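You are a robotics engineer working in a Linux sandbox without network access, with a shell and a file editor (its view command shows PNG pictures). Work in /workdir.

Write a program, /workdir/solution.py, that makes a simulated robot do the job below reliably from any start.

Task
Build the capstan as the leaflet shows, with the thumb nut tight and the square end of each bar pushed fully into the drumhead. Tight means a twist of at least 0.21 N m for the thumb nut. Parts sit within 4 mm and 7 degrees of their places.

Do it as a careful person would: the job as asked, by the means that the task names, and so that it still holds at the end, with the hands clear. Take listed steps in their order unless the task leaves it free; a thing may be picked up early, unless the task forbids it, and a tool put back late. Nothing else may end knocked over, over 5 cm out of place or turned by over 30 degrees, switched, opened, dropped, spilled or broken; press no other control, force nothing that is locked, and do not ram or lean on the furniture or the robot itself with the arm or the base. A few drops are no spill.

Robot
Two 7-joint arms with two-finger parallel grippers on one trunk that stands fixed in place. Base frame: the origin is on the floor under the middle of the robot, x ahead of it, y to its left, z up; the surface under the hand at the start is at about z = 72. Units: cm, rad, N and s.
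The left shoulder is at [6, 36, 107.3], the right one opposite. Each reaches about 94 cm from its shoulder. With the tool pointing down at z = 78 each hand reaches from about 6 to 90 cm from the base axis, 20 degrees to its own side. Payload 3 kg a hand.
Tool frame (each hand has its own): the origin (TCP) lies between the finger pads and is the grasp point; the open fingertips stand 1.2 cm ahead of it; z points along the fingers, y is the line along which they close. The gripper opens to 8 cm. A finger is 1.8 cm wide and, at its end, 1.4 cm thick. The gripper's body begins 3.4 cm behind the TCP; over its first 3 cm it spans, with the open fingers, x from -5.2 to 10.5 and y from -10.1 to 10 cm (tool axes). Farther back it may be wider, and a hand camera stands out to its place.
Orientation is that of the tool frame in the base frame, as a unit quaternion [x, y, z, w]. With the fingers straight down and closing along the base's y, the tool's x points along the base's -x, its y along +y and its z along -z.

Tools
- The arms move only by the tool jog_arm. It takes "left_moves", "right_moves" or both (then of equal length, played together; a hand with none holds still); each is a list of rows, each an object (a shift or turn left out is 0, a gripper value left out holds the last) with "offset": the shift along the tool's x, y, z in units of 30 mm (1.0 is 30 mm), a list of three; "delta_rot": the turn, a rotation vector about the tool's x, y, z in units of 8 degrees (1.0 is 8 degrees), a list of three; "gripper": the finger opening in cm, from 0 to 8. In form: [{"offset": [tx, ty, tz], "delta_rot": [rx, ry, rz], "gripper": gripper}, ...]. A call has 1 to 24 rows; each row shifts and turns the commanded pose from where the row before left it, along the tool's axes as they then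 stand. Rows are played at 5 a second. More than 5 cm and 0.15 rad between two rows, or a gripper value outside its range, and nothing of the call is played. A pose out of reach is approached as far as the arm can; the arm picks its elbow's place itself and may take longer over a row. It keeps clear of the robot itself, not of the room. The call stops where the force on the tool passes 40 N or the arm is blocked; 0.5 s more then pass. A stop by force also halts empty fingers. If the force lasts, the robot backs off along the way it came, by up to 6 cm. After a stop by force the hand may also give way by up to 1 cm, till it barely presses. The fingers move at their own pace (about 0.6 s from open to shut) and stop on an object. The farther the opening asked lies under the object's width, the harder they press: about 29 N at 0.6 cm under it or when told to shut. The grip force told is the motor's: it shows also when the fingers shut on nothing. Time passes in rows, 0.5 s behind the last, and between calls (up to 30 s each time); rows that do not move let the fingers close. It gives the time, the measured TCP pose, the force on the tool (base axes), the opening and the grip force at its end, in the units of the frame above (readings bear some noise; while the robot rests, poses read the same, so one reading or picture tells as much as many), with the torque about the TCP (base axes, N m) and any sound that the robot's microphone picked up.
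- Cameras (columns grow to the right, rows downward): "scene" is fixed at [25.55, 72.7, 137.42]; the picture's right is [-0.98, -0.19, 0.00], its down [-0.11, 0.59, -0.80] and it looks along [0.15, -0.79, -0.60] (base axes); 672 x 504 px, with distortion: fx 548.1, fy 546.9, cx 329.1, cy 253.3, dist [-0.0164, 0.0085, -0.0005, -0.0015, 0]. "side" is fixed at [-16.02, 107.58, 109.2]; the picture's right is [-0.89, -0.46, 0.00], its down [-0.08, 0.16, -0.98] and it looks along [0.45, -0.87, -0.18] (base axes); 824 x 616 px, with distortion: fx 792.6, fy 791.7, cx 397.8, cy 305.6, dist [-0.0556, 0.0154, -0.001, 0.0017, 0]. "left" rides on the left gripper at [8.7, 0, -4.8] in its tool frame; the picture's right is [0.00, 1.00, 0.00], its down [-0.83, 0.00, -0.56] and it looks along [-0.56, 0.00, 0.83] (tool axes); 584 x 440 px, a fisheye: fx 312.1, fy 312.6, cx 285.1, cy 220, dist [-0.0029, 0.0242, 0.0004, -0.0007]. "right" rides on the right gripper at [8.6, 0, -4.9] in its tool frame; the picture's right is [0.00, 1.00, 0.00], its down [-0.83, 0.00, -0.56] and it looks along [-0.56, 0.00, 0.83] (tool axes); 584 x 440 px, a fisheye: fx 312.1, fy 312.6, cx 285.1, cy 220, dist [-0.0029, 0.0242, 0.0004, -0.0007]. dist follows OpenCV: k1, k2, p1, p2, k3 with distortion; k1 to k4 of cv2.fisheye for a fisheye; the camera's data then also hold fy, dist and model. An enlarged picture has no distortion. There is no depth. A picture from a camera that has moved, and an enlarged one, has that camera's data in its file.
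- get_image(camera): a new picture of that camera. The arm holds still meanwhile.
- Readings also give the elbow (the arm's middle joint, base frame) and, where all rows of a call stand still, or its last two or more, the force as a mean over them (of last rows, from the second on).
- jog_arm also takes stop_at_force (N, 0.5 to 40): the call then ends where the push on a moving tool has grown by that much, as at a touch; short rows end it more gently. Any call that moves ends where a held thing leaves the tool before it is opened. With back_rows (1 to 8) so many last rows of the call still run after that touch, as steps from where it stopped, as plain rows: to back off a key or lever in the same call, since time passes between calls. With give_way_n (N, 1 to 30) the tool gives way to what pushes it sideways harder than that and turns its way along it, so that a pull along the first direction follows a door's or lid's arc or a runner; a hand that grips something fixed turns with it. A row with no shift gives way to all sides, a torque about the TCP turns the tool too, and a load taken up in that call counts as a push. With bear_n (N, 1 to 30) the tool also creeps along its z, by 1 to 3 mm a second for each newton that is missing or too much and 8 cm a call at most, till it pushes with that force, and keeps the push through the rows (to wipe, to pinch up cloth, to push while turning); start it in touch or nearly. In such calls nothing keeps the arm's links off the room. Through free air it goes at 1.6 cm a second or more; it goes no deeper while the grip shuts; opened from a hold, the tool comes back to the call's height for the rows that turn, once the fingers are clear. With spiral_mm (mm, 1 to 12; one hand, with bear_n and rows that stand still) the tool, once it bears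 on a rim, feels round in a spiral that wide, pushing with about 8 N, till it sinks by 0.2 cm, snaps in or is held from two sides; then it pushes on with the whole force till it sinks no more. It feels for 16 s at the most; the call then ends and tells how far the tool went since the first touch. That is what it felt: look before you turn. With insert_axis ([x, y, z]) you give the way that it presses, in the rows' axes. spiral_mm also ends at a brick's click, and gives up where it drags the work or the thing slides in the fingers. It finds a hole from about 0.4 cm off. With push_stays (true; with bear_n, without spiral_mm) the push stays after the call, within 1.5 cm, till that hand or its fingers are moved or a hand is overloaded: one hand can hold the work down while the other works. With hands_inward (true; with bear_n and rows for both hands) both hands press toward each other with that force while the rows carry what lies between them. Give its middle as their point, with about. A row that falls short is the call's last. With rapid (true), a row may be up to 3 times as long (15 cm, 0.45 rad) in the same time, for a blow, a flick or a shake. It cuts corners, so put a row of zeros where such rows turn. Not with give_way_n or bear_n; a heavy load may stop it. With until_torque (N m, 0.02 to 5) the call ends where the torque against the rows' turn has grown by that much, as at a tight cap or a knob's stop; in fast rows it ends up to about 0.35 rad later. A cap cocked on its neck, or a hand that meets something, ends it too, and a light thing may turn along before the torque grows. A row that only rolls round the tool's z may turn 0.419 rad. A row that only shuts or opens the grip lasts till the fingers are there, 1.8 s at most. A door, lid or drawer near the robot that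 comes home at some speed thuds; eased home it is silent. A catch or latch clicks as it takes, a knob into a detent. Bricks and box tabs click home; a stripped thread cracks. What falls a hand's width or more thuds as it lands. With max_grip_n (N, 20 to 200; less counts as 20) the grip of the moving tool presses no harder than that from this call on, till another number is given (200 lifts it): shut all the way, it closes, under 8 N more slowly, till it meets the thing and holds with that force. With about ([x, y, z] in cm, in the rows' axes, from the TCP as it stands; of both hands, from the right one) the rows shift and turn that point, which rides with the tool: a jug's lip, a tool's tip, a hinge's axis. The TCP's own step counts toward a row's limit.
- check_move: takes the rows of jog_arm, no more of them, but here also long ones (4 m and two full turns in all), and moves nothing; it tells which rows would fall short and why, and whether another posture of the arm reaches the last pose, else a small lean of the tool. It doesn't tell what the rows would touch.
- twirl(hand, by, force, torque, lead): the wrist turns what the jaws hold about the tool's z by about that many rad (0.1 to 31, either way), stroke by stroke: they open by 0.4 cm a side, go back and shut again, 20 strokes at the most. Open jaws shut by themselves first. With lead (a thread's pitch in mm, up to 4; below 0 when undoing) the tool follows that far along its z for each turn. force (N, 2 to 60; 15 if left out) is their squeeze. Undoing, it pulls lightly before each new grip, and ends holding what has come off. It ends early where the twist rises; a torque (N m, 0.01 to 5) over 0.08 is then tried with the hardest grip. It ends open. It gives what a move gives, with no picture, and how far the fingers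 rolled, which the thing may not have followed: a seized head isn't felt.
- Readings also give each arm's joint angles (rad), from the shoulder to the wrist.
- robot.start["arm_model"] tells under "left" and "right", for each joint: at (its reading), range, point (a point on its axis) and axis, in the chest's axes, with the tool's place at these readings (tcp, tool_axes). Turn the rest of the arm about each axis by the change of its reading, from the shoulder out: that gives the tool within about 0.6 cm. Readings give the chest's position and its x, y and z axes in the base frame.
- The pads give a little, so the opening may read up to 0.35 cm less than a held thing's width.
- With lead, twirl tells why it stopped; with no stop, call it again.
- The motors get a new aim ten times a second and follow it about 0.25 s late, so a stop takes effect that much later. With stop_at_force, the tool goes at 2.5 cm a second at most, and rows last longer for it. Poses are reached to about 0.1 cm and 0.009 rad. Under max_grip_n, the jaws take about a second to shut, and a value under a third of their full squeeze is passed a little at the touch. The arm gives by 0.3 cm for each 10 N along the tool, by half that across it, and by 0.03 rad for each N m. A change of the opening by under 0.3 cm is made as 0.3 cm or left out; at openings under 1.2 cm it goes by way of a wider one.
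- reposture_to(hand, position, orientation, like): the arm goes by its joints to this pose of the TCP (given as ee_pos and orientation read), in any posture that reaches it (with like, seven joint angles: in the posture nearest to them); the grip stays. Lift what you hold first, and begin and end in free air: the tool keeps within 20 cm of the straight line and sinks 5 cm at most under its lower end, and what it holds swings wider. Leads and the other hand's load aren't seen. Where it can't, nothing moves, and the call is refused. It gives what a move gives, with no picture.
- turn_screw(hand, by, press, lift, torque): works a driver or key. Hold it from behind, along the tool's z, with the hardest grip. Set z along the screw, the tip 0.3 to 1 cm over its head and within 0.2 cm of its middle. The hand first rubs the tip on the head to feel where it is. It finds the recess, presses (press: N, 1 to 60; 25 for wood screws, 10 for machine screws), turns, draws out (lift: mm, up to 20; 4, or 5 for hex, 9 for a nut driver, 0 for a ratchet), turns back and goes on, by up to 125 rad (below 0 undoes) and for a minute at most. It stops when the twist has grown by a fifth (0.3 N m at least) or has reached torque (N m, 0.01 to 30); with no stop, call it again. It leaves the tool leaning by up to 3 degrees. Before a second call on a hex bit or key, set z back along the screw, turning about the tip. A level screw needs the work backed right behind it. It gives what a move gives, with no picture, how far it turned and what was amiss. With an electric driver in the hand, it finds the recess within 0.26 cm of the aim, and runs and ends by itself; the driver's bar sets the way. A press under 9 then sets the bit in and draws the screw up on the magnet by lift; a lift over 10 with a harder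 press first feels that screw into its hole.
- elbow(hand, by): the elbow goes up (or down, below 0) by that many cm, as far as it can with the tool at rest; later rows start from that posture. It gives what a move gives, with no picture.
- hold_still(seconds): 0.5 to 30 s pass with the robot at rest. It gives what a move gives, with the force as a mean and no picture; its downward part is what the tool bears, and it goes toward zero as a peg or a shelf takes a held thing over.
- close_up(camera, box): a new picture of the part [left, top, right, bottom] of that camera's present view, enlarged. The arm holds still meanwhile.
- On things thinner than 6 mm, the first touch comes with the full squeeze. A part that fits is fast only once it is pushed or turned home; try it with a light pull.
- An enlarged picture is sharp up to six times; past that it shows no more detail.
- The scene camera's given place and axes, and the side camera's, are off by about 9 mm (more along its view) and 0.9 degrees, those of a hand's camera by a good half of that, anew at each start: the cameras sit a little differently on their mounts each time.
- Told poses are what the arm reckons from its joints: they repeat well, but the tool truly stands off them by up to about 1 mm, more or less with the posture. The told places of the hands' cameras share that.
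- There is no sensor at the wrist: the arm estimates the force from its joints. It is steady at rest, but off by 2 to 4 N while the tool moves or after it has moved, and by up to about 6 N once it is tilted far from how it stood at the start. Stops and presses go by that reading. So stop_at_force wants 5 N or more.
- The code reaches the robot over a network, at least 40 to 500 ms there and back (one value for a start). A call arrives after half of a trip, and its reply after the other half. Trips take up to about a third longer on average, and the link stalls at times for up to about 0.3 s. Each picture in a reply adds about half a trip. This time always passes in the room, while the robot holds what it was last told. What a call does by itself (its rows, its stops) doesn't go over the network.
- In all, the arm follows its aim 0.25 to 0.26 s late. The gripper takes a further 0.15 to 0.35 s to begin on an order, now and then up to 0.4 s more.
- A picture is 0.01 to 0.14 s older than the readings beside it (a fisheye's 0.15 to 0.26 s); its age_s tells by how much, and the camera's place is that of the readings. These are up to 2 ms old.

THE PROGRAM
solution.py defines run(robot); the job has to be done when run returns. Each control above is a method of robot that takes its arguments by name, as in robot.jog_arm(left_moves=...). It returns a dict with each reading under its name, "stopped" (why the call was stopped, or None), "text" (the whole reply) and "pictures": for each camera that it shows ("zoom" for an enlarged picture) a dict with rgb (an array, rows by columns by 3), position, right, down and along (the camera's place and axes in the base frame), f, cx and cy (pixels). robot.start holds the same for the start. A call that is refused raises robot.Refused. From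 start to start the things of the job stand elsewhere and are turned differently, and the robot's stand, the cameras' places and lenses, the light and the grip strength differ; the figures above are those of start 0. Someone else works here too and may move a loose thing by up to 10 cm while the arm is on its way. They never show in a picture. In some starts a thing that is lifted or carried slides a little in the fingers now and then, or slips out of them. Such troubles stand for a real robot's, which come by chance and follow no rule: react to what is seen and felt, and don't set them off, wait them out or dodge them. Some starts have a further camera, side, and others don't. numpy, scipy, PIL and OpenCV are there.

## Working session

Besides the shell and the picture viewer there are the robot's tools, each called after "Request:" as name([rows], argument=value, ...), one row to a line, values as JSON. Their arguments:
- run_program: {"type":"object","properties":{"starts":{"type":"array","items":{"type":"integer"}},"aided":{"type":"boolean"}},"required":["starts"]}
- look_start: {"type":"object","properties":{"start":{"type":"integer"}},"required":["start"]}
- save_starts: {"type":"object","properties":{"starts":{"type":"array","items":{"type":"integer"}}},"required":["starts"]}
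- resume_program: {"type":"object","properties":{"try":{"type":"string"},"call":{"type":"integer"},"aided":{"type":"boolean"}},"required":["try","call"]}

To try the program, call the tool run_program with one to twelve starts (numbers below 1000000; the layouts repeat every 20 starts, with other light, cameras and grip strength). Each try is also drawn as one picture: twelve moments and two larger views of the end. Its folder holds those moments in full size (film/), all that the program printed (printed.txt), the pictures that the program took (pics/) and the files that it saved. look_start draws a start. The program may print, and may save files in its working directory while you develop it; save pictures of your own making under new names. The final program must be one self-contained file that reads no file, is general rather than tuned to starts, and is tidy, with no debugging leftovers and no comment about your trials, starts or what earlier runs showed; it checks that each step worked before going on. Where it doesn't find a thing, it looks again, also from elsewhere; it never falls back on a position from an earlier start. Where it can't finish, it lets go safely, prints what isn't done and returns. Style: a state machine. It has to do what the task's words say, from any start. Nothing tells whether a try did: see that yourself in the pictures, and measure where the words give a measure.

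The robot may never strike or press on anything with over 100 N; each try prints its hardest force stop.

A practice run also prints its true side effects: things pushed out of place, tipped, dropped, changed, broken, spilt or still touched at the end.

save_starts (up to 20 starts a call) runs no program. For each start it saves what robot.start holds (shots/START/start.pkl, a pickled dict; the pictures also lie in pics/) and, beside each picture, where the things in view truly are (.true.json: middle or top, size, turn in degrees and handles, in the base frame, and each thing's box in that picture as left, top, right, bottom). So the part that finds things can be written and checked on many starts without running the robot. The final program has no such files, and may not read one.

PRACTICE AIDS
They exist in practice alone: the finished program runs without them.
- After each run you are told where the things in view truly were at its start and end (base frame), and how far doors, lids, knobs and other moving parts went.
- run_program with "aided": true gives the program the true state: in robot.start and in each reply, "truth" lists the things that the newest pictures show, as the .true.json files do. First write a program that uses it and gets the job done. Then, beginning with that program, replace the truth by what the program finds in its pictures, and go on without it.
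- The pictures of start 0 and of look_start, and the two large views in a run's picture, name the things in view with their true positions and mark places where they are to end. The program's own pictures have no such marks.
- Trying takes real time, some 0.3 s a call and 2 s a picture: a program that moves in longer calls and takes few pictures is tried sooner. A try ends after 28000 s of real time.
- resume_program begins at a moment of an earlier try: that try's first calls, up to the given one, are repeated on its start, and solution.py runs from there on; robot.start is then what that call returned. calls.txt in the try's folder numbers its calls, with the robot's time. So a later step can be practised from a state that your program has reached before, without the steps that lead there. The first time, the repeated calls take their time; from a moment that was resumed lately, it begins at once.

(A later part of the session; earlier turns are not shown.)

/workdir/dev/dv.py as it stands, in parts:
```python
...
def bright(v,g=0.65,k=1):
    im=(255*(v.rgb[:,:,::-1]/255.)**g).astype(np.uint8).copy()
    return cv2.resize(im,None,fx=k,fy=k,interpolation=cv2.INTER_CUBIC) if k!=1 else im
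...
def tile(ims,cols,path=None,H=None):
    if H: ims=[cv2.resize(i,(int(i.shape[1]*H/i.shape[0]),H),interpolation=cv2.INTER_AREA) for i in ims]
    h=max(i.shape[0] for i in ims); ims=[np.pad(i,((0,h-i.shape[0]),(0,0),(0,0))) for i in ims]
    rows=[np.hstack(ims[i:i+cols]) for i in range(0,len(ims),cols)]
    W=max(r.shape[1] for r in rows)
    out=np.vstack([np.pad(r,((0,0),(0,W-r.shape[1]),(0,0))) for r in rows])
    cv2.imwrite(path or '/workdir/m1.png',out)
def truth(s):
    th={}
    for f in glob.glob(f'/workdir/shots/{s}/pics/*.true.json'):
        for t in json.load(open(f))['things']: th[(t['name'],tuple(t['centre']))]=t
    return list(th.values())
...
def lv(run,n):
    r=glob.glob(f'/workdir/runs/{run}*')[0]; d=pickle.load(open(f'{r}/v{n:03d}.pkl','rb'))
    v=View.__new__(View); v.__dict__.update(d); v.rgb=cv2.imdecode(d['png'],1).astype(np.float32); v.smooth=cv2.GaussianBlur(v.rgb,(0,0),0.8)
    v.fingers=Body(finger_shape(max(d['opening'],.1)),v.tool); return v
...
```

View /workdir/start0/pics/000_scene.png

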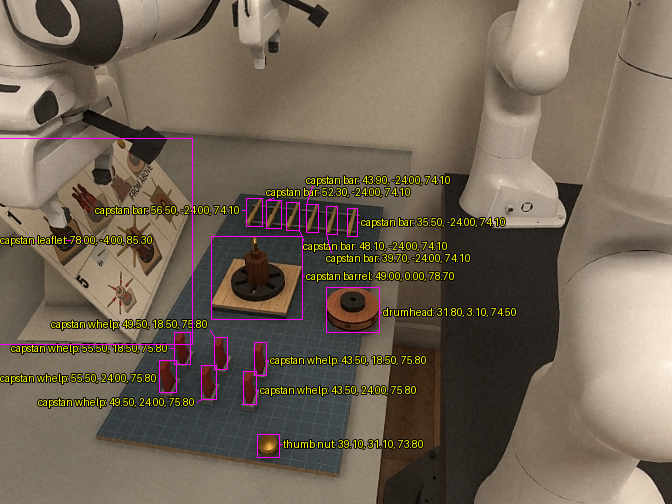

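```bash
cd /workdir; cat > dev/t23.py <<'E'
exec(open('/workdir/dev/dv.py').read())
for s in range(20):
    T=truth(s)
    def f(n): return [(t['centre'],round(t['yaw'])) for t in T if t['name']==n]
    w=np.array([c for c,_ in f('capstan whelp')]); b=np.array([c for c,_ in f('capstan bar')])
    print(s,'barrel',f('capstan barrel'),'drum',f('drumhead'),'nut',f('thumb nut'))
    print('    whelps',len(w),w.min(0),w.max(0),set(y for _,y in f('capstan whelp')),'bars',len(b),b.min(0),b.max(0),set(y for _,y in f('capstan bar')))
E
python3 dev/t23.py; cat shots/0/pics/*scene*.true.json | head -c 1500
```

```text
0 barrel [([49.0, 0.0, 78.7], -90)] drum [([31.8, 3.1, 74.5], 87)] nut [([39.1, 31.1, 73.8], -21)]
    whelps 6 [43.5 18.5 75.8] [55.5 24.  75.8] {-90} bars 6 [ 35.5 -24.   74.1] [ 56.5 -24.   74.1] {-90}
1 barrel [([59.0, 5.0, 78.7], -90)] drum [([43.9, 13.9, 74.5], 53)] nut [([53.3, 15.0, 73.8], -27)]
    whelps 6 [53.5 23.5 75.8] [65.5 29.  75.8] {-90} bars 6 [ 45.5 -19.   74.1] [ 66.5 -19.   74.1] {-90}
2 barrel [([64.0, 0.0, 78.7], -90)] drum [([51.0, 22.5, 74.5], -90)] nut [([62.5, 37.7, 72.9], 112)]
    whelps 6 [58.5 18.5 75.8] [70.5 24.  75.8] {-90} bars 6 [ 50.5 -24.   74.1] [ 71.5 -24.   74.1] {-90}
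3 barrel [([54.0, 5.0, 78.7], -90)] drum [([35.8, 27.2, 74.5], 41)] nut [([42.7, 17.5, 73.8], 128)]
    whelps 6 [48.5 23.5 75.8] [60.5 29.  75.8] {-90} bars 6 [ 40.5 -19.   74.1] [ 61.5 -19.   74.1] {-90}
4 barrel [([49.0, 0.0, 78.7], -90)] drum [([28.9, 3.1, 74.5], -72)] nut [([42.4, 10.5, 73.8], 167)]
    whelps 6 [43.5 18.5 75.8] [55.5 24.  75.8] {-90} bars 6 [ 35.5 -24.   74.1] [ 56.5 -24.   74.1] {-90}
5 barrel [([59.0, 10.0, 78.7], -90)] drum [([46.4, 11.0, 74.5], -86)] nut [([38.3, 21.8, 73.2], -85)]
    whelps 6 [53.5 28.5 75.8] [65.5 34.  75.8] {-90} bars 6 [ 45.5 -14.   74.1] [ 66.5 -14.   74.1] {-90}
6 barrel [([64.0, 5.0, 78.7], -90)] drum [([49.7, 18.2, 74.5], 158)] nut [([43.0, 33.5, 72.9], 50)]
    whelps 6 [58.5 23.5 75.8] [70.5 29.  75.8] {-90} bars 6 [ 50.5 -19.   74.1] [ 71.5 -19.   74.1] {-90}
7 barrel [([59.0, 5.0, 78.7], -90)] drum [([42.5, 29.4, 74.5], 58)] nut [([37.8, 13.7, 72.9], -90)]
    whelps 6 [53.5 23.5 75.8] [65.5 29.  75.8] {-90} bars 6 [ 45.5 -19.   74.1] [ 66.5 -19.   74.1] {-90}
8 barrel [([49.0, 5.0, 78.7], -90)] drum [([32.6, 33.3, 74.5], -6)] nut [([43.0, 34.0, 73.8], -90)]
    whelps 6 [43.5 23.5 75.8] [55.5 29.  75.8] {-90} bars 6 [ 35.5 -19.   74.1] [ 56.5 -19.   74.1] {-90}
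9 barrel [([59.0, -10.0, 78.7], -90)] drum [([44.1, -18.8, 74.5], 97)] nut [([38.3, -1.6, 73.2], 122)]
    whelps 6 [53.5  8.5 75.8] [65.5 14.  75.8] {-90} bars 6 [ 45.5 -34.   74.1] [ 66.5 -34.   74.1] {-90}
10 barrel [([54.0, 0.0, 78.7], -90)] drum [([36.9, 15.7, 74.5], 151)] nut [([46.2, 9.5, 73.8], 166)]
    whelps 6 [48.5 18.5 75.8] [60.5 24.  75.8] {-90} bars 6 [ 40.5 -24.   74.1] [ 61.5 -24.   74.1] {-90}
11 barrel [([49.0, -5.0, 78.7], -90)] drum [([32.3, 17.6, 74.5], -107)] nut [([38.4, 1.8, 73.8], 137)]
    whelps 6 [43.5 13.5 75.8] [55.5 19.  75.8] {-90} bars 6 [ 35.5 -29.   74.1] [ 56.5 -29.   74.1] {-90}
12 barrel [([59.0, 0.0, 78.7], -90)] drum [([45.4, 17.0, 74.5], 31)] nut [([44.1, -0.9, 73.8], -33)]
    whelps 6 [53.5 18.5 75.8] [65.5 24.  75.8] {-90} bars 6 [ 45.5 -24.   74.1] [ 66.5 -24.   74.1] {-90}
13 barrel [([69.0, 5.0, 78.7], -90)] drum [([53.8, 28.9, 74.5], 140)] nut [([61.2, 15.9, 73.8], 59)]
    whelps 6 [63.5 23.5 75.8] [75.5 29.  75.8] {-90} bars 6 [ 55.5 -19.   74.1] [ 76.5 -19.   74.1] {-90}
14 barrel [([64.0, 0.0, 78.7], -90)] drum [([48.8, 4.7, 74.5], 67)] nut [([55.6, 14.5, 73.8], -89)]
    whelps 6 [58.5 18.5 75.8] [70.5 24.  75.8] {-90} bars 6 [ 50.5 -24.   74.1] [ 71.5 -24.   74.1] {-90}
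15 barrel [([64.0, -5.0, 78.7], -90)] drum [([48.1, 8.6, 74.5], -167)] nut [([53.2, 27.3, 73.8], 121)]
    whelps 6 [58.5 13.5 75.8] [70.5 19.  75.8] {-90} bars 6 [ 50.5 -29.   74.1] [ 71.5 -29.   74.1] {-90}
16 barrel [([54.0, 5.0, 78.7], -90)] drum [([37.6, -0.1, 74.5], 52)] nut [([42.9, 12.3, 73.8], -65)]
    whelps 6 [48.5 23.5 75.8] [60.5 29.  75.8] {-90} bars 6 [ 40.5 -19.   74.1] [ 61.5 -19.   74.1] {-90}
17 barrel [([54.0, 5.0, 78.7], -90)] drum [([36.2, 20.2, 74.5], -145)] nut [([43.2, 4.2, 73.8], -149)]
    whelps 6 [48.5 23.5 75.8] [60.5 29.  75.8] {-90} bars 6 [ 40.5 -19.   74.1] [ 61.5 -19.   74.1] {-90}
18 barrel [([54.0, 0.0, 78.7], -90)] drum [([39.4, 23.3, 74.5], -80)] nut [([44.3, 32.1, 73.8], -103)]
    whelps 6 [48.5 18.5 75.8] [60.5 24.  75.8] {-90} bars 6 [ 40.5 -24.   74.1] [ 61.5 -24.   74.1] {-90}
19 barrel [([69.0, 0.0, 78.7], -90)] drum [([48.5, -0.6, 74.4], -150)] nut [([47.9, 21.9, 72.9], 153)]
    whelps 6 [63.5 18.5 75.8] [75.5 24.  75.8] {-90} bars 6 [ 55.5 -24.   74.1] [ 76.5 -24.   74.1] {-90}
{"time_s": 0.0, "things": [{"name": "capstan whelp", "centre": [55.5, 18.5, 75.8], "size": [2.2, 0.8, 5.8], "yaw": -90.0, "tilt": 0, "foot_top_z": [72.9, 78.7], "box": [174, 332, 190, 364]}, {"name": "capstan whelp", "centre": [55.5, 24.0, 75.8], "size": [2.2, 0.8, 5.8], "yaw": -90.0, "tilt": 0, "foot_top_z": [72.9, 78.7], "box": [159, 360, 176, 392]}, {"name": "capstan whelp", "centre": [49.5, 18.5, 75.8], "size": [2.2, 0.8, 5.8], "yaw": -90.0, "tilt": 0, "foot_top_z": [72.9, 78.7], "box": [214, 337, 227, 369]}, {"name": "capstan whelp", "centre": [49.5, 24.0, 75.8], "size": [2.2, 0.8, 5.8], "yaw": -90.0, "tilt": 0, "foot_top_z": [72.9, 78.7], "box": [201, 365, 216, 399]}, {"name": "capstan whelp", "centre": [43.5, 18.5, 75.8], "size": [2.2, 0.8,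 5.8], "yaw": -90.0, "tilt": 0, "foot_top_z": [72.9, 78.7], "box": [254, 342, 266, 375]}, {"name": "capstan whelp", "centre": [43.5, 24.0, 75.8], "size": [2.2, 0.8, 5.8], "yaw": -90.0, "tilt": 0, "foot_top_z": [72.9, 78.7], "box": [243, 371, 256, 404]}, {"name": "drumhead", "centre": [31.8, 3.1, 74.5], "size": [8.8, 8.8, 3.3], "yaw": 87.0, "tilt": 0, "foot_top_z": [72.9, 76.2], "box": [326, 287, 379, 332]}, {"name": "capstan bar", "centre": [56.5, -24.0, 74.1], "size": [10.4, 0.8, 0.8], "yaw": -90.0, "tilt": 0, "foot_top_z": [73.7, 74.5], "box": [246, 198, 262, 226]}, {"name": "capstan bar", "centre": [52.3, -24.0, 74.1], "size": [10.4, 0.8, 0.8], "yaw": -90.0, "tilt": 0, "foot_top_z": [73.7, 74.5], "box": [266, 200, 281, 228]}, {"na
```

```bash
cd /workdir; grep -v "^    t\|fit#\|look v" runs/026_start13/printed.txt | cut -c1-220 | tail -75
```

```text
above [0.01 0.04 1.19]
touch [-0.01  0.04  0.59]
      TEXT fingers rolled: 16.005 | strokes: 6
twirled [-0.05  0.03  0.27]
      TEXT fingers rolled: 16.005 | strokes: 6
twirled [ 0.02  0.04 -0.02]
      TEXT fingers rolled: 5.62 | strokes: 4 | stopped: the twist at the wrist rose to the torque asked for
twirled [ 0.02  0.04 -0.11]
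CHECK thumb nut 0.43125 [-0.01 -0.07 -0.09 -0.    0.01 -0.  ]
STATE 536.8 call 234 real 770 cpu 32
CHOSE bar 3 -150 right [ 68.28 -19.19  73.3 ]
measured 0.8542274052478134 [ 68.05 -13.81  74.14] -89.62908693067688 [-0.   -0.01  1.  ] False
way 0.472650761328816 right [ 3.9   0.    0.37  3.14 -0.    0.  ] None
hold planned [ 0.04 -0.04 -0.02  0.   -0.    0.  ]
hold seen [ 0.05  0.01 -0.03  0.   -0.01  0.  ]
holes -0.25 0.2553397650572716
before [2.77 0.01 0.09]
pushed [-0.05  0.08  0.06]
CHECK bar 3 0.8378378378378378 [ 0.05 -0.   -0.01 -0.    0.01 -0.  ]
STATE 583.1 call 260 real 819 cpu 33
CHOSE bar 5 -30 right [ 72.57 -19.05  73.3 ]
measured 0.863013698630137 [ 72.23 -13.84  74.14] -89.71135309097194 [ 0.   -0.01  1.  ] False
way 3.252011811641956 right [ 3.9   0.    0.7   3.13 -0.    0.22] ('right', array([60.62, 14.21, 73.3 ,  0.  ,  0.  ,  2.62]))
hold planned [ 0.04  0.03 -0.    0.   -0.   -0.  ]
hold seen [ 0.04  0.   -0.02  0.    0.    0.  ]
measured 0.8798798798798799 [60.63 14.2  73.31] 150.22162260035904 [-0. -0.  1.] False
way 1.9155507568988566 left [ 3.9   0.    1.    3.13 -0.    0.22] None
hold planned [-0.    0.02 -0.07 -0.   -0.   -0.  ]
hold seen [ 0.01  0.01 -0.04 -0.   -0.01 -0.  ]
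holes 0.5 0.173622862280718
before [2.82 0.01 0.04]
pushed [0.03 0.01 0.11]
CHECK bar 5 0.6181818181818182 [ 0.    0.01 -0.01 -0.    0.01 -0.01]
STATE 673.6 call 312 real 905 cpu 37
CHOSE bar 2 150 right [ 64.   -19.11  73.3 ]
measured 0.9019073569482289 [ 63.86 -13.83  74.11] -89.70510827326677 [-0.   -0.01  1.  ] False
way 0.5229140595181965 right [ 3.9   0.    0.37  3.14 -0.    0.  ] None
hold planned [ 0.03 -0.01 -0.09 -0.   -0.    0.  ]
hold seen [ 0.04  0.01 -0.08 -0.   -0.01  0.  ]
holes -0.25 0.1753492090474086
before [ 2.76  0.05 -0.07]
pushed [0.01 0.01 0.03]
CHECK bar 2 0.8125 [ 0.04  0.01 -0.01  0.    0.01 -0.01]
STATE 723.5 call 339 real 955 cpu 39
CHOSE bar 4 -90 right [ 76.85 -18.96  73.3 ]
measured 0.875 [ 76.43 -13.83  74.1 ] -89.63722250446372 [ 0.   -0.01  1.  ] False
way 0.7987128066682302 right [ 3.9   0.    0.37  3.14 -0.    0.  ] None
hold planned [-0.05  0.01  0.02  0.    0.    0.01]
hold seen [0.03 0.01 0.04 0.   0.   0.  ]
holes 0.5 0.15531573779167823
before [2.82 0.02 0.01]
pushed [0.02 0.03 0.01]
CHECK bar 4 0.6272727272727273 [ 0.08 -0.01 -0.03  0.    0.01  0.  ]
STATE 765.5 call 365 real 995 cpu 41
CHOSE bar 6 30 right [ 59.71 -19.02  73.3 ]
measured 0.9021739130434783 [ 59.63 -13.83  74.17] -89.74493894420488 [-0.   -0.01  1.  ] False
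way 2.3678145968512645 left [ 3.9   0.    0.7   3.13 -0.    0.22] None
hold planned [ 0.04 -0.04  0.05 -0.   -0.    0.  ]
hold seen [ 0.02 -0.01  0.12 -0.   -0.01  0.  ]
holes -0.25 0.13493136539087106
before [ 2.79  0.03 -0.06]
pushed [ 0.15  0.02 -0.03]
CHECK bar 6 0.8229166666666666 [ 0.01  0.01 -0.   -0.    0.01 -0.  ]
STATE 820.5 call 397 real 1048 cpu 42
CHOSE bar 1 90 right [ 55.41 -19.12  73.3 ]
measured 0.9333333333333333 [ 55.44 -13.84  74.16] -89.59863250309104 [-0.   -0.01  1.  ] False
way 1.7007447533930036 left [ 3.9   0.    0.7   3.13 -0.    0.22] None
hold planned [ 0.08 -0.02 -0.03  0.    0.   -0.  ]
hold seen [ 0.11  0.01  0.01  0.   -0.01 -0.  ]
holes -0.25 0.14238338372236486
before [ 2.8  -0.01 -0.06]
pushed [ 0.18  0.05 -0.03]
pushed [ 0.18  0.02 -0.03]
CHECK bar 1 0.8586956521739131 [ 0.   -0.01 -0.02  0.    0.01  0.  ]
STATE 879.7 call 431 real 1116 cpu 44
```

```bash
cd /workdir; for s in 3 8; do echo == $s; tail -32 runs/026_start$s/printed.txt | cut -c1-260; ls runs/026_start$s | grep state; done
```

```text
== 3
    t300.6 l jog_a 3  p[53.99  8.05 81.8 ] a[-90.3  -0.3  -6. ] F[-1.  5.  1.] M[-0.23  0.    0.03] w0.75 j[28 25 1 127 11 25 -71] 
above [ 0.03 -0.03  1.51]
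    t303.0 l jog_a 8 {'stop_at_force': 10} p[53.96  8.06 80.33] a[-90.   -0.6  -6.4] F[-1.  5.  4.] M[-0.46 -0.08  0.  ] w0.75 j[28 27 2 127 12 24 -71] 
felt [0.   0.02 0.05]
    t304.4 l jog_a 2  p[53.99  8.09 80.23] a[-90.   -0.6  -6.4] F[-0.  3.  2.] M[-0.44 -0.09  0.01] w1.35 j[28 27 2 127 12 23 -72] 
    t305.9 l jog_a 4  p[54.    8.28 82.7 ] a[-90.   -0.6  -6.4] F[-0.  2. -2.] M[-0.26 -0.1  -0.26] w1.35 j[28 24 2 128 12 26 -71] 
    t307.6 l jog_a 2  p[53.97  8.63 85.65] a[-90.   -0.6  -6.4] F[-1.  2.  1.] M[-0.1  -0.33 -0.19] w4.35 j[28 20 2 129 11 30 -70] 
  look v052 left zoom
  fit#91 BARREL [52] share 0.75 at [53.96  5.01 72.9 ] d [-0.03 -0.01  0.  ] [ 0. -0.  0.]
  fit#92 WHELP [52] share 0.76 at [53.95  6.85 74.53] d [0.01 0.01 0.04] [0.  0.  0.1]
CHECK whelp 1 0.7647058823529411 [0.01 0.01 0.04 0.   0.   0.  ]
STATE 307.6 call 184 real 364 cpu 26
CHOSE drumhead 90 left [35.85 27.34 74.55]
    t309.9 l jog_a 2  p[53.95  8.6  89.14] a[-90.   -0.6  -6.4] F[-2.  3.  1.] M[-0.42 -0.24 -0.1 ] w7.95 j[28 15 1 129 10 34 -69] 
    t312.4 l repos 0  p[38.13 27.24 90.39] a[-16.   -0.1  24.9] F[ 0. -0. -1.] M[ 0.   -0.2  -0.15] w7.95 j[16 -6 0 150 0 60 -1] 
  look v053 left zoom
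    t314.9 l repos 0  p[36.6  29.54 90.42] a[59.1  0.1 25.2] F[0. 2. 1.] M[-0.31 -0.32 -0.16] w7.95 j[4 -15 -1 163 30 49 39] 
  look v054 left zoom
  fit#93 DRUMHEAD [53, 54] share 0.96 at [35.77 27.19 72.91] d [-0.08 -0.15  0.01] [ 0.2 -0.  -0.3]
  fit#94 DRUMHEAD [53, 54] share 0.96 at [35.77 27.19 72.92] d [ 0.4   0.05 -0.76] [  0.1 -11.   -0.1]
  fit#95 DRUMHEAD [53, 54] share 0.96 at [35.77 27.19 72.92] d [ 0.45  0.08 -0.75] [ -0.  -11.1   0.3]
  fit#96 DRUMHEAD [53, 54] share 0.96 at [35.77 27.19 72.92] d [ 0.51  0.07 -0.74] [ -0.2 -11.1   0.4]
holes 0.0 0.0
measured 0.9616858237547893 [35.77 27.19 72.91] 135.41763809476717 [-0. -0.  1.] False
way 0.4044882066877024 right [0.   0.   3.6  2.22 2.22 0.  ] None
    t319.2 l repos 0  p[ 34.01  36.04 105.96] a[-0.2  0.1 -0.3] F[0. 2. 1.] M[-0.24 -0.08 -0.27] w7.95 j[0 -51 0 164 0 68 0] 
    t320.4 r jog_a 2  p[ 34.01 -35.99 106.01] a[-0.   0.   0.1] F[0. 1. 1.] M[ 0.02 -0.03 -0.38] w7.71 j[0 -51 0 163 0 68 0] 
GRASP: reposture_to was refused: it found no way there; nothing moved
  look v055 right wide
RECOVER: jog_arm was refused: 8.71 is not a number from 0 to 8
  look v056 right wide
RECOVER: jog_arm was refused: 8.71 is not a number from 0 to 8
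state_136.8.pkl
state_177.3.pkl
state_220.2.pkl
state_261.9.pkl
state_307.6.pkl
state_55.5.pkl
state_96.2.pkl
== 8
above [0.03 0.03 1.67]
    t344.7 r jog_a 9 {'stop_at_force': 10} p[49.1   1.94 80.33] a[90.  -0.2 -5.7] F[-0.  2.  4.] M[-0.18  0.01 -0.08] w0.75 j[39 29 2 124 8 23 -57] 
felt [0.05 0.03 0.08]
    t346.4 r jog_a 2  p[49.1   1.97 80.21] a[90.  -0.2 -5.7] F[0. 2. 3.] M[-0.19  0.05 -0.01] w1.35 j[39 29 2 124 8 23 -57] 
    t348.1 r jog_a 4  p[49.12  1.71 82.73] a[90.  -0.2 -5.7] F[ 1.  2. -1.] M[-0.23 -0.04 -0.01] w1.35 j[39 26 2 125 8 26 -56] 
    t349.5 r jog_a 2  p[49.05  1.39 85.67] a[90.  -0.3 -5.7] F[2. 2. 0.] M[-0.22  0.28 -0.11] w4.37 j[39 21 2 126 8 29 -56] 
  look v056 right zoom
  fit#92 BARREL [56] share 0.73 at [49.07  4.93 72.88] d [-0.01 -0.    0.  ] [0.  0.1 0. ]
  fit#93 WHELP [56] share 0.74 at [49.09  3.09 74.5 ] d [0.01 0.02 0.02] [0.1 0.1 0.2]
CHECK whelp 4 0.74 [0.01 0.02 0.02 0.   0.   0.  ]
STATE 349.5 call 188 real 406 cpu 31
    t351.5 r jog_a 2  p[49.09  1.45 89.21] a[90.  -0.2 -5.7] F[ 1. -0. -0.] M[ 0.07  0.06 -0.06] w4.37 j[39 17 2 126 7 33 -55] 
    t354.5 r repos 0  p[ 33.99 -35.98 105.99] a[-0.   0.1  0.1] F[ 2.  1. -0.] M[-0.04  0.12 -0.07] w4.37 j[0 -51 0 163 0 68 0] 
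CHOSE drumhead 90 left [32.74 33.53 74.55]
    t356.9 l repos 0  p[34.98 33.65 89.53] a[-5.1  0.1 25. ] F[ 2.  1. -0.] M[-0.21  0.15  0.26] w8.01 j[3 -11 2 158 0 58 -1] 
  look v057 left zoom
    t359.3 l repos 0  p[33.88 35.41 89.57] a[50.  -0.1 25. ] F[-1.  0.  0.] M[ 0.03 -0.16  0.12] w8.01 j[-6 -17 -1 165 21 52 27] 
  look v058 left zoom
  fit#94 DRUMHEAD [57, 58] share 0.97 at [32.58 33.29 72.91] d [-0.16 -0.1   0.01] [ 0.1 -0.2  0.1]
  fit#95 DRUMHEAD [57, 58] share 0.97 at [32.58 33.29 72.92] d [ 0.44 -0.1  -0.75] [  0.1 -11.2  -0.1]
  fit#96 DRUMHEAD [57, 58] share 0.97 at [32.58 33.29 72.92] d [ 0.38 -0.06 -0.77] [ -0.2 -11.1   0.6]
  fit#97 DRUMHEAD [57, 58] share 0.97 at [32.58 33.29 72.91] d [ 0.36  0.16 -0.77] [ -0.2 -11.    0.2]
holes 0.0 0.0
measured 0.972396486825596 [32.58 33.29 72.92] 0.09112018655158301 [-0. -0.  1.] False
way 0.7764174928600298 right [ 0.    0.    3.6   2.22 -2.22 -0.  ] None
    t364.1 l repos 0  p[ 33.97  36.04 105.99] a[-0.2  0.1 -0.2] F[-1.  3. -1.] M[-0.29 -0.19 -0.03] w8.01 j[0 -52 0 164 0 68 0] 
    t365.9 r jog_a 2  p[ 34.03 -36.01 105.98] a[0.1 0.  0.2] F[ 1.  1. -1.] M[-0.06  0.15 -0.07] w7.67 j[0 -51 0 163 0 68 0] 
GRASP: reposture_to was refused: it found no way there; nothing moved
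  look v059 right wide
RECOVER: jog_arm was refused: 8.67 is not a number from 0 to 8
  look v060 right wide
RECOVER: jog_arm was refused: 8.67 is not a number from 0 to 8
state_111.8.pkl
state_156.7.pkl
state_198.7.pkl
state_244.3.pkl
state_286.6.pkl
state_294.2.pkl
state_301.5.pkl
state_349.5.pkl
state_60.2.pkl
```

```bash
cd /workdir; for s in 19 13; do echo == $s; awk '/CHOSE drumhead/{f=1} f{print} /CHECK bar/{exit}' runs/026_start$s/printed.txt | awk '/felt|spiral/{g=1} g{print}' | cut -c1-230 | grep -v "look v" | head -75; done
```

```text
== 19
felt [ 0.02 -0.07  1.37]
    t339.0 r jog_a 7 {'stop_at_force': 14} p[69.04  0.1  85.32] a[-0.1  0.1 -0.1] F[ 3. -3.  0.] M[ 0.06  0.26 -0.06] w4.13 j[30 46 0 82 0 52 30] stopped in row 6 (right hand): TOUCH
felt [ 0.02 -0.05  1.26]
    t341.7 r jog_a 2 {'bear_n': 12 'spiral_mm': 3 'insert_axis': [0.0 -0.0 1.0]} p[69.02  0.08 84.06] a[ 0.3 -0.  -0.5] F[-1. -2.  0.] M[ 0.11 -0.11  0.05] w4.13 j[30 47 -1 82 0 50 30] stopped in row 2 (right hand): it sank and be
      TEXT right joints allow a turn about the tool's z of: [1.92, -4.538] | the right tool went since the first touch: [-0.07, -0.01, -1.27] | stopped in row 2 (right hand): it sank and bears again, or is held from two sides; the
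spiral [-0.01 -0.05 -0.  ]
    t343.2 r jog_a 2  p[69.02  0.08 84.06] a[ 0.3 -0.  -0.5] F[-1. -2.  0.] M[ 0.09 -0.09  0.04] w5.94 j[30 47 -1 82 0 50 30] 
    t344.7 r jog_a 4  p[69.01  0.09 86.56] a[ 0.3 -0.  -0.5] F[ 0. -0. -0.] M[-0.02 -0.28 -0.07] w5.94 j[30 45 0 83 0 52 30] 
    t345.8 r jog_a 2  p[68.97  0.03 89.56] a[ 0.3 -0.  -0.6] F[ 2. -2. -0.] M[ 0.22  0.02 -0.05] w8.0 j[30 42 0 83 0 55 30] 
  fit#101 BARREL [58] share 0.57 at [68.98  0.05 72.88] d [-0.06 -0.02  0.01] [-0.   0.   0.1]
  fit#102 DRUMHEAD [58] share 0.76 at [68.99  0.07 80.49] d [ 0.02 -0.01  0.01] [-0.4  0.  -0.3]
CHECK drumhead 0.7641325536062378 [ 0.02 -0.01  0.01 -0.01  0.   -0.  ]
STATE 345.8 call 208 real 406 cpu 32
    t349.9 r repos 0  p[ 34.   -35.99 106.03] a[-0.   0.  -0.2] F[ 1. -2.  0.] M[ 0.17  0.01 -0.04] w8.0 j[0 -52 0 164 0 68 0] 
CHOSE thumb nut 90 left [48.46 21.75 74.3 ]
    t351.4 l jog_a 2  p[ 33.99  36.   106.03] a[-0.1 -0.1  0.1] F[ 1. -1.  2.] M[-0.03  0.01  0.04] w8.0 j[0 -51 0 163 0 68 0] 
    t353.5 l repos 0  p[41.8  24.12 89.18] a[-18.6   0.1  -7.7] F[1. 1. 3.] M[-0.22  0.11  0.03] w8.0 j[17 -10 1 165 1 17 -1] 
    t354.6 l jog_a 2  p[41.92 24.08 88.94] a[-18.5   0.1  -8.2] F[ 0. -1.  3.] M[0.05 0.07 0.07] w8.0 j[17 -10 1 165 1 16 -1] 
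    t356.1 l jog_a 2  p[41.89 24.09 89.16] a[-18.5   0.1  -8.2] F[ 0. -1.  2.] M[ 0.01 -0.02  0.05] w8.0 j[17 -10 1 165 1 17 -1] 
    t359.4 l repos 0  p[44.46 15.97 89.23] a[56.5  0.  -8. ] F[-1.  1.  3.] M[-0.21 -0.07  0.  ] w8.0 j[17 0 11 150 -16 30 99] 
    t360.5 l jog_a 2  p[44.44 15.96 88.92] a[56.4  0.  -8. ] F[-1. -0.  4.] M[-0.12 -0.1   0.08] w8.0 j[17 0 11 150 -16 30 99] 
  fit#103 NUT [59, 60] share 0.27 at [47.33 21.95 71.95] d [-0.35 -0.11 -0.18] [ 1.8 -0.4  2.2]
  fit#104 NUT [59, 60] share 0.22 at [47.54 21.55 71.94] d [-0.19  0.02 -0.2 ] [ 0.5 -0.6 -1.6]
  fit#105 NUT [59, 60] share 0.22 at [47.93 21.93 73.88] d [-0.11  0.03 -0.02] [ 0.2  0.2 -2.5]
  fit#106 NUT [59, 60] share 0.12 at [47.39 22.79 72.81] d [ 0.02 -0.27 -0.07] [ 1.2 -0.7  0.1]
  fit#107 NUT [59, 60] share 0.24 at [47.99 21.35 71.9 ] d [ 0.04  0.03 -0.25] [-1.  -1.1  1. ]
  fit#108 NUT [59, 60] share 0.15 at [48.44 22.77 72.83] d [-0.09 -0.04  0.1 ] [ 1.9 -2.   1. ]
  fit#109 NUT [59, 60] share 0.54 at [47.93 21.92 71.81] d [-0.16 -0.22  0.22] [ 0.1 -0.3  2.7]
  fit#110 NUT [59, 60] share 0.21 at [48.99 21.9  72.76] d [0.16 0.2  0.1 ] [-0.  -0.6 -0. ]
measured 0.5366430260047281 [47.93 21.92 72.01] 2.6889599205521906 [-0.01 -0.    1.  ] False
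way 0.3212496460083688 left [0.   0.   1.45 0.41 3.11 0.  ] None
    t362.7 l jog_a 2  p[44.45 15.95 89.1 ] a[56.4  0.  -8. ] F[-1. -1.  2.] M[-0.07 -0.16 -0.03] w6.21 j[17 0 11 150 -16 30 99] 
    t365.8 l repos 0  p[47.88 21.89 89.13] a[-12.2   0.2  -0.4] F[-2.  0.  2.] M[-0.18 -0.25  0.06] w6.21 j[12 1 7 149 -1 30 7] 
    t367.3 l jog_a 4  p[47.92 21.98 77.01] a[-12.6   0.1  -0.2] F[-1.  0.  3.] M[-0.13 -0.12  0.02] w6.21 j[14 22 3 146 -8 12 12] 
  fit#111 NUT [61, 59, 60] share 0.48 at [47.91 21.93 71.83] d [-0.02  0.   -0.18] [-0.1  0.2  0.1]
  fit#112 NUT [61] share 0.45 at [47.91 21.94 71.82] d [-0.    0.01 -0.  ] [-0.  0.  0.]
    t369.6 l jog_a 2  p[47.83 22.   75.45] a[-12.6   0.1  -0.2] F[-1. -1.  4.] M[-0.12 -0.06  0.03] w4.1 j[14 25 3 146 -8 10 12] 
    t371.3 l jog_a 5 {'stop_at_force': 10} p[47.9  21.97 73.22] a[-12.3  -0.1  -0.1] F[-1. -1.  3.] M[ 0.06 -0.21  0.14] w4.1 j[15 29 2 144 -8 7 12] 
hold planned [ 0.   -0.03  0.05  0.   -0.    0.  ]
    t372.8 l jog_a 2  p[47.89 21.97 73.23] a[-12.3  -0.1  -0.1] F[-1. -0.  2.] M[ 0.05 -0.16  0.14] w2.67 j[15 29 2 144 -8 7 12] 
    t374.3 l jog_a 4  p[47.88 21.98 75.3 ] a[-12.3  -0.1  -0.1] F[-1.  0. -0.] M[-0.07 -0.19 -0.03] w2.67 j[14 25 3 145 -8 10 12] 
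    t376.0 l jog_a 5  p[47.9  21.97 89.36] a[-12.3  -0.1  -0.2] F[-1.  0.  0.] M[-0.07 -0.15  0.07] w2.67 j[10 1 8 149 0 31 6] 
    t379.1 l repos 0  p[71.85 -0.7  89.27] a[-15.1  -0.2  -0. ] F[-0. -0.  1.] M[-0.11  0.03 -0.04] w2.67 j[28 49 2 71 -2 60 15] 
    t380.1 l jog_a 2  p[71.85 -0.68 88.73] a[-14.9  -0.2  -0. ] F[-0.  0.  3.] M[-0.17 -0.14  0.11] w2.67 j[28 49 2 71 -2 59 15] 
  fit#113 NUT [62] share 0.35 at [71.87 -0.68 87.32] d [ 0.01  0.03 -0.01] [-0.2 -0.5 -0.1]
hold seen [ 0.02  0.    0.04 -0.   -0.01 -0.  ]
  fit#114 BARREL [63] share 0.92 at [69.02  0.04 72.89] d [-0.   -0.03  0.01] [0.  0.  0.1]
    t382.7 l jog_a 5  p[68.96  0.03 86.34] a[-14.9   0.3   0.4] F[-1.  0.  3.] M[-0.18 -0.15  0.06] w2.67 j[30 45 0 82 -1 53 15] 
above [-0.01  0.04  1.14]
    t384.4 l jog_a 8 {'stop_at_force': 6} p[68.99  0.07 85.79] a[-14.9   0.3   0.4] F[-1.  2.  3.] M[-0.2  -0.13  0.09] w2.67 j[29 46 0 82 -1 53 15] stopped in row 5 (left hand): TOUCH
touch [0.03 0.01 0.59]
    t439.5 l twirl 0 {'by': 16 'force': 25 'torque': 0.28 'lead': 1.25} p[68.97  0.06 85.45] a[147.4  -0.6  -0.8] F[-1. -0.  2.] M[-0.11 -0.12 -0.03] w4.19 j[4 53 35 80 -33 58 -166] 
      TEXT fingers rolled: 16.005 | strokes: 6
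twirled [0.03 0.06 0.25]
    t503.9 l twirl 0 {'by': 16 'force': 25 'torque': 0.28 'lead': 1.25} p[68.97  0.08 85.16] a[130.6  -1.   -0.8] F[-0. -0.  2.] M[-0.09 -0.06  0.08] w4.19 j[3 54 37 80 -36 59 -181] 
      TEXT fingers rolled: 16.005 | strokes: 6
twirled [ 0.07  0.05 -0.04]
    t542.3 l twirl 0 {'by': 16 'force': 25 'torque': 0.28 'lead': 1.25} p[69.03  0.08 85.12] a[-147.2   -0.4    0.8] F[-1. -2.  2.] M[ 0.01 -0.24  0.07] w4.18 j[12 49 24 81 -24 54 -105] the twist at the wrist rose to the torque as
      TEXT fingers rolled: 5.62 | strokes: 4 | stopped: the twist at the wrist rose to the torque asked for
twirled [ 0.03 -0.03 -0.08]
    t543.8 l jog_a 2  p[68.99  0.24 85.1 ] a[-147.1   -0.4    1. ] F[-5.  3.  3.] M[-0.05 -0.29  0.01] w2.66 j[11 49 24 82 -24 54 -105] 
    t545.9 l jog_a 7  p[69.03  0.22 85.11] a[-156.1   -0.4    0.7] F[-1.  2.  1.] M[-0.32 -0.11  0.46] w2.67 j[10 50 26 82 -25 54 -113] 
    t548.0 l jog_a 7  p[68.98  0.14 85.13] a[-166.4   -0.5    0.5] F[-1. -0.  1.] M[-0.14 -0.16  0.28] w2.72 j[9 50 28 81 -27 55 -123] 
    t550.1 l jog_a 7  p[69.    0.16 85.13] a[-176.7   -0.7    0.8] F[-2.  2.  4.] M[-0.27 -0.3   0.23] w2.69 j[8 50 29 82 -28 55 -132] 
    t551.4 l jog_a 2  p[69.    0.14 85.13] a[-177.    -1.     0.6] F[-1.  1.  2.] M[-0.23 -0.21 -0.05] w4.19 j[8 51 29 81 -28 56 -132] 
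    t552.9 l jog_a 4  p[69.02  0.05 87.61] a[-177.    -1.     0.5] F[-0.  0.  3.] M[-0.15 -0.09  0.01] w4.19 j[8 49 30 81 -28 58 -133] 
    t554.5 l jog_a 2  p[69.01 -0.   90.6 ] a[-177.    -1.     0.6] F[ 1. -0.  3.] M[-0.1   0.11 -0.05] w7.18 j[7 46 31 81 -27 60 -133] 
  fit#115 BARREL [64] share 0.55 at [69.06  0.15 72.9 ] d [ 0.11 -0.05  0.01] [ 0.  -0.  -1.2]
  fit#116 NUT [64] share 0.46 at [69.14  0.15 83.68] d [-0.01 -0.08 -0.11] [-0.2 -0.5  0.1]
CHECK thumb nut 0.46357615894039733 [-0.01 -0.08 -0.11 -0.   -0.01  0.  ]
STATE 554.5 call 243 real 784 cpu 34
    t559.0 l repos 0  p[ 34.04  36.03 106.  ] a[-0.   0.2  0. ] F[1. 2. 3.] M[-0.23  0.08  0.03] w7.18 j[0 -51 0 163 0 68 0] 
CHOSE bar 4 -91 right [ 68.33 -23.84  73.3 ]
    t561.9 r repos 0  p[ 61.61 -25.01  89.14] a[10.8 -0.  -7.8] F[ 0. -1.  0.] M[ 0.01 -0.05 -0.01] w8.0 j[12 16 0 130 0 27 0] 
    t563.0 r jog_a 2  p[ 61.49 -25.12  86.68] a[11.3  0.  -8. ] F[ 1. -2. -1.] M[0.05 0.   0.08] w8.0 j[11 19 0 130 0 23 0] 
== 13
felt [ 0.03 -0.02  0.07]
    t338.4 l jog_a 2  p[69.03  5.17 84.15] a[ 0.7  0.1 -0.2] F[2. 0. 3.] M[0.07 0.32 0.11] w5.96 j[25 43 1 90 -1 47 28] 
    t339.9 l jog_a 4  p[69.02  5.17 86.68] a[ 0.7  0.1 -0.2] F[ 3.  0. -1.] M[ 0.03  0.42 -0.11] w5.96 j[25 40 1 90 -1 49 28] 
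    t341.6 l jog_a 2  p[69.    5.18 89.62] a[ 0.7  0.1 -0.2] F[ 2. -1. -0.] M[ 0.36  0.32 -0.02] w7.96 j[25 38 1 90 -1 52 28] 
  fit#102 BARREL [56] share 0.56 at [69.09  5.15 72.88] d [ 0.   -0.04  0.03] [-0.1 -0.  -0.1]
  fit#103 DRUMHEAD [56] share 0.69 at [69.07  5.18 80.52] d [0.03 0.01 0.04] [-0.1 -0.  -0.1]
CHECK drumhead 0.692156862745098 [ 0.03  0.01  0.04 -0.   -0.   -0.  ]
STATE 341.6 call 201 real 413 cpu 29
CHOSE thumb nut 90 left [61.35 16.17 74.3 ]
    t344.8 l repos 0  p[54.32 18.41 89.22] a[-19.8  -0.2  -8. ] F[ 3. -2.  1.] M[0.4  0.39 0.16] w7.96 j[18 9 2 140 0 23 1] 
    t345.9 l jog_a 2  p[54.33 18.41 88.35] a[-19.7   0.5  -8. ] F[ 3. -1.  3.] M[0.32 0.51 0.13] w7.96 j[18 10 1 140 -2 22 2] 
    t347.5 l jog_a 2  p[54.32 18.42 89.17] a[-19.7   0.3  -7.9] F[ 3. -1.  0.] M[ 0.11  0.31 -0.11] w7.96 j[18 9 2 140 -2 23 1] 
    t350.6 l repos 0  p[57.38  9.99 89.23] a[55.4 -0.  -7.9] F[ 3. -1.  1.] M[0.13 0.39 0.13] w7.96 j[29 19 -1 122 -12 39 93] 
    t351.8 l jog_a 2  p[57.34  9.93 88.28] a[55.4 -0.  -7.9] F[ 3. -0.  0.] M[0.1  0.25 0.12] w7.96 j[29 20 -1 122 -12 37 93] 
  fit#104 NUT [57, 58] share 0.35 at [61.27 16.02 74.81] d [-0.12  0.16 -0.07] [0.2 0.3 1.2]
  fit#105 NUT [57, 58] share 0.23 at [62.36 16.09 73.65] d [0.12 0.06 0.04] [-4.3 -1.1  0. ]
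  fit#106 NUT [57, 58] share 0.22 at [60.71 16.03 72.86] d [-0.33 -0.23 -0.17] [ 1.2 -0.6  2. ]
  fit#107 NUT [57, 58] share 0.22 at [62.19 16.47 73.73] d [0.03 0.07 0.14] [3.7 0.8 0.1]
  fit#108 NUT [57, 58] share 0.19 at [60.92 15.74 73.05] d [-0.22  0.12 -0.01] [-0.1 -1.7 -1.5]
  fit#109 NUT [57, 58] share 0.11 at [61.54 15.25 73.83] d [-0.07 -0.04  0.  ] [-5.1 -1.2  0.1]
  fit#110 NUT [57, 58] share 0.64 at [61.27 16.02 72.73] d [-0.06 -0.12 -0.08] [ 0.1 -0.4 -1.4]
  fit#111 NUT [57, 58] share 0.24 at [61.29 15.42 72.96] d [-0.02  0.02 -0.18] [-0.5  1.9 -2.3]
measured 0.6363636363636364 [61.27 16.02 72.91] -1.3522697979693061 [-0.01 -0.    1.  ] False
way 0.3030308495923578 left [0.   0.   1.45 0.41 3.11 0.  ] None
    t355.1 l jog_a 2  p[57.33  9.93 89.18] a[55.4 -0.  -7.9] F[ 2.  0. -1.] M[ 0.    0.18 -0.15] w6.14 j[29 19 -1 122 -12 39 93] 
    t358.2 l repos 0  p[61.26 16.06 89.2 ] a[-16.4   0.2  -0.3] F[ 1. -2.  1.] M[ 0.34  0.04 -0.01] w6.14 j[18 21 2 120 -1 40 4] 
    t359.7 l jog_a 4  p[61.21 15.98 77.78] a[-16.3   0.2  -0.3] F[ 3. -0.  0.] M[0.04 0.27 0.02] w6.14 j[18 35 1 118 -2 27 5] 
  fit#112 NUT [59, 57, 58] share 0.61 at [61.26 16.03 72.74] d [-0.02  0.01 -0.17] [-0.1  0.  -0. ]
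  fit#113 NUT [59] share 0.58 at [61.24 16.04 72.73] d [-0.01  0.01 -0.01] [0. 0. 0.]
    t361.6 l jog_a 2  p[61.17 16.01 76.4 ] a[-16.3   0.2  -0.3] F[ 4. -1. -0.] M[0.1  0.57 0.02] w4.03 j[18 36 1 117 -2 26 5] 
    t363.4 l jog_a 5 {'stop_at_force': 10} p[61.22 15.98 74.2 ] a[-16.4   0.   -0.3] F[ 3. -2.  2.] M[0.19 0.5  0.12] w4.03 j[18 39 1 116 -2 24 5] 
hold planned [ 0.01  0.06 -0.02  0.   -0.    0.  ]
    t364.9 l jog_a 2  p[61.23 15.9  74.2 ] a[-16.4   0.   -0.3] F[ 2. -3.  2.] M[0.28 0.48 0.12] w2.66 j[18 40 1 116 -2 24 5] 
    t366.3 l jog_a 3  p[61.23 15.98 76.19] a[-16.4   0.   -0.3] F[ 4. -2. -2.] M[ 0.28  0.37 -0.19] w2.66 j[18 37 2 117 -2 26 5] 
    t367.9 l jog_a 4  p[61.24 15.99 89.36] a[-16.3   0.   -0.3] F[ 2. -1. -2.] M[0.19 0.32 0.  ] w2.66 j[17 20 3 119 -1 40 5] 
    t369.9 l repos 0  p[71.94  4.29 89.32] a[-15.2   0.    0. ] F[ 2.  0. -1.] M[-0.01  0.39  0.06] w2.66 j[25 44 1 80 -1 56 11] 
    t371.1 l jog_a 2  p[71.97  4.32 88.81] a[-14.7  -0.1  -0.1] F[2. 0. 1.] M[0.16 0.36 0.17] w2.66 j[25 44 1 80 -1 56 12] 
  fit#114 NUT [60] share 0.39 at [71.95  4.33 87.34] d [-0.03 -0.04  0.  ] [-0.1  0.   0. ]
hold seen [-0.02  0.02 -0.02 -0.    0.    0.  ]
  fit#115 BARREL [61] share 0.95 at [69.11  5.11 72.88] d [-0.03 -0.02  0.01] [-0.  0. -0.]
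    t373.7 l jog_a 5  p[69.06  5.13 86.44] a[-14.7  -0.1  -0.1] F[ 2. -1. -0.] M[0.23 0.28 0.22] w2.66 j[25 41 1 90 -1 49 12] 
above [0.01 0.04 1.19]
    t375.6 l jog_a 8 {'stop_at_force': 6} p[69.06  5.11 85.84] a[-14.7  -0.1  -0. ] F[ 2. -1.  1.] M[0.14 0.28 0.32] w2.66 j[25 41 1 90 -1 49 12] stopped in row 6 (left hand): TOUCH
touch [-0.01  0.04  0.59]
    t428.5 l twirl 0 {'by': 16 'force': 25 'torque': 0.28 'lead': 1.25} p[69.04  5.11 85.52] a[147.7   0.4   0.3] F[2. 0. 1.] M[0.02 0.22 0.  ] w4.18 j[-4 49 37 89 -34 54 -168] 
      TEXT fingers rolled: 16.005 | strokes: 6
twirled [-0.05  0.03  0.27]
    t489.4 l twirl 0 {'by': 16 'force': 25 'torque': 0.28 'lead': 1.25} p[69.03  5.19 85.23] a[130.7   0.4   0.8] F[ 2. -2.  1.] M[0.27 0.22 0.01] w4.18 j[-6 51 40 89 -37 54 -183] 
      TEXT fingers rolled: 16.005 | strokes: 6
twirled [ 0.02  0.04 -0.02]
    t524.8 l twirl 0 {'by': 16 'force': 25 'torque': 0.28 'lead': 1.25} p[69.03  5.15 85.14] a[-150.1    0.2   -0.3] F[3. 0. 3.] M[0.04 0.35 0.06] w4.22 j[4 46 27 89 -25 51 -111] the twist at the wrist rose to the torque asked for
      TEXT fingers rolled: 5.62 | strokes: 4 | stopped: the twist at the wrist rose to the torque asked for
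twirled [ 0.02  0.04 -0.11]
    t526.3 l jog_a 2  p[69.03  5.15 85.14] a[-150.     0.2   -0.3] F[4. 0. 3.] M[-0.09  0.27  0.06] w2.74 j[4 46 27 89 -25 51 -111] 
    t528.5 l jog_a 7  p[69.01  5.14 85.14] a[-159.7    0.1   -0.1] F[4. 1. 2.] M[-0.13  0.39  0.18] w2.77 j[3 46 29 89 -26 52 -119] 
    t530.6 l jog_a 7  p[69.    5.14 85.14] a[-169.7    0.1   -0.1] F[4. 1. 1.] M[0.09 0.37 0.04] w2.74 j[1 47 30 89 -28 52 -128] 
    t532.8 l jog_a 7  p[68.99  5.14 85.15] a[-179.7    0.1   -0.3] F[ 2.  0. -0.] M[0.32 0.38 0.34] w2.74 j[0 48 32 89 -29 53 -138] 
    t534.1 l jog_a 2  p[68.99  5.14 85.15] a[179.8   0.1  -0.3] F[ 3.  0. -0.] M[0.2  0.48 0.02] w4.22 j[0 48 32 89 -29 53 -138] 
    t535.6 l jog_a 4  p[68.99  5.21 87.6 ] a[179.8   0.1  -0.3] F[ 1. -1. -1.] M[ 0.23  0.16 -0.15] w4.22 j[-1 45 33 89 -28 55 -139] 
    t536.8 l jog_a 2  p[69.    5.18 90.63] a[179.8   0.1  -0.3] F[ 2. -0.  1.] M[0.17 0.28 0.03] w7.22 j[-1 43 35 88 -27 58 -139] 
  fit#116 BARREL [62] share 0.55 at [69.05  5.16 72.89] d [0.04 0.06 0.  ] [ 0.  -0.   0.2]
  fit#117 NUT [62] share 0.43 at [69.1   5.16 83.7 ] d [-0.01 -0.07 -0.09] [-0.2  0.4 -0.2]
CHECK thumb nut 0.43125 [-0.01 -0.07 -0.09 -0.    0.01 -0.  ]
STATE 536.8 call 234 real 770 cpu 32
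    t541.5 l repos 0  p[ 33.98  35.99 105.97] a[0.1 0.  0. ] F[4. 0. 1.] M[0.22 0.6  0.02] w7.22 j[0 -51 0 163 0 68 0] 
CHOSE bar 3 -150 right [ 68.28 -19.19  73.3 ]
    t544.5 r repos 0  p[ 61.79 -20.65  89.19] a[14.9  0.  -7.8] F[ 1.  1. -3.] M[-0.09 -0.01  0.14] w7.99 j[15 17 0 127 0 28 1] 
    t545.6 r jog_a 2  p[ 61.76 -20.77  87.34] a[15.4  0.  -8.5] F[ 1.  0. -0.] M[-0.16  0.16 -0.08] w7.99 j[15 19 0 128 0 24 0] 
    t547.3 r jog_a 2  p[ 61.79 -20.76  89.2 ] a[15.4  0.  -8.5] F[ 2. -1. -3.] M[-0.1   0.11  0.15] w7.99 j[15 17 1 128 0 27 0] 
    t550.3 r repos 0  p[ 65.18 -13.31  89.16] a[-60.    0.1  -8. ] F[-1.  1. -1.] M[-0.16 -0.07  0.07] w7.99 j[23 27 -1 109 -11 43 91] 
    t551.5 r jog_a 2  p[ 65.03 -13.31  87.35] a[-59.9   0.1  -8. ] F[-1. -0. -1.] M[-0.17 -0.01 -0.06] w7.99 j[23 29 -1 110 -11 41 91] 
  fit#118 BAR [63, 64] share 0.85 at [ 68.05 -13.81  74.14] d [ 0.32 -0.16  0.01] [0.1 0.5 0.4]
  fit#119 BAR [63, 64] share 0.22 at [ 67.95 -23.73  73.85] d [ 0.02  0.26 -0.29] [ 0.5 -2.4 -1.9]
measured 0.8542274052478134 [ 68.05 -13.81  74.14] -89.62908693067688 [-0.   -0.01  1.  ] False
way 0.472650761328816 right [ 3.9   0.    0.37  3.14 -0.    0.  ] None
```

```bash
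cd /workdir; grep -n "look v\|CHOSE thumb\|no thumb\|NUT" runs/026_start5/printed.txt | awk -F: '$1>700' | head -50 | cut -c1-200; cat > dev/t24.py <<'E'
exec(open('/workdir/dev/dv.py').read())
ims=[]
for run,ns in (('026_start13',(57,58,59,60,62)),('026_start19',(59,60,61,62,64)),('026_start5',(99,100))):
    for n in ns:
        v=lv(run,n); ims.append(bright(v,0.6))
tile(ims,4,H=400)
E
python3 dev/t24.py
```

```text
(no output)
```

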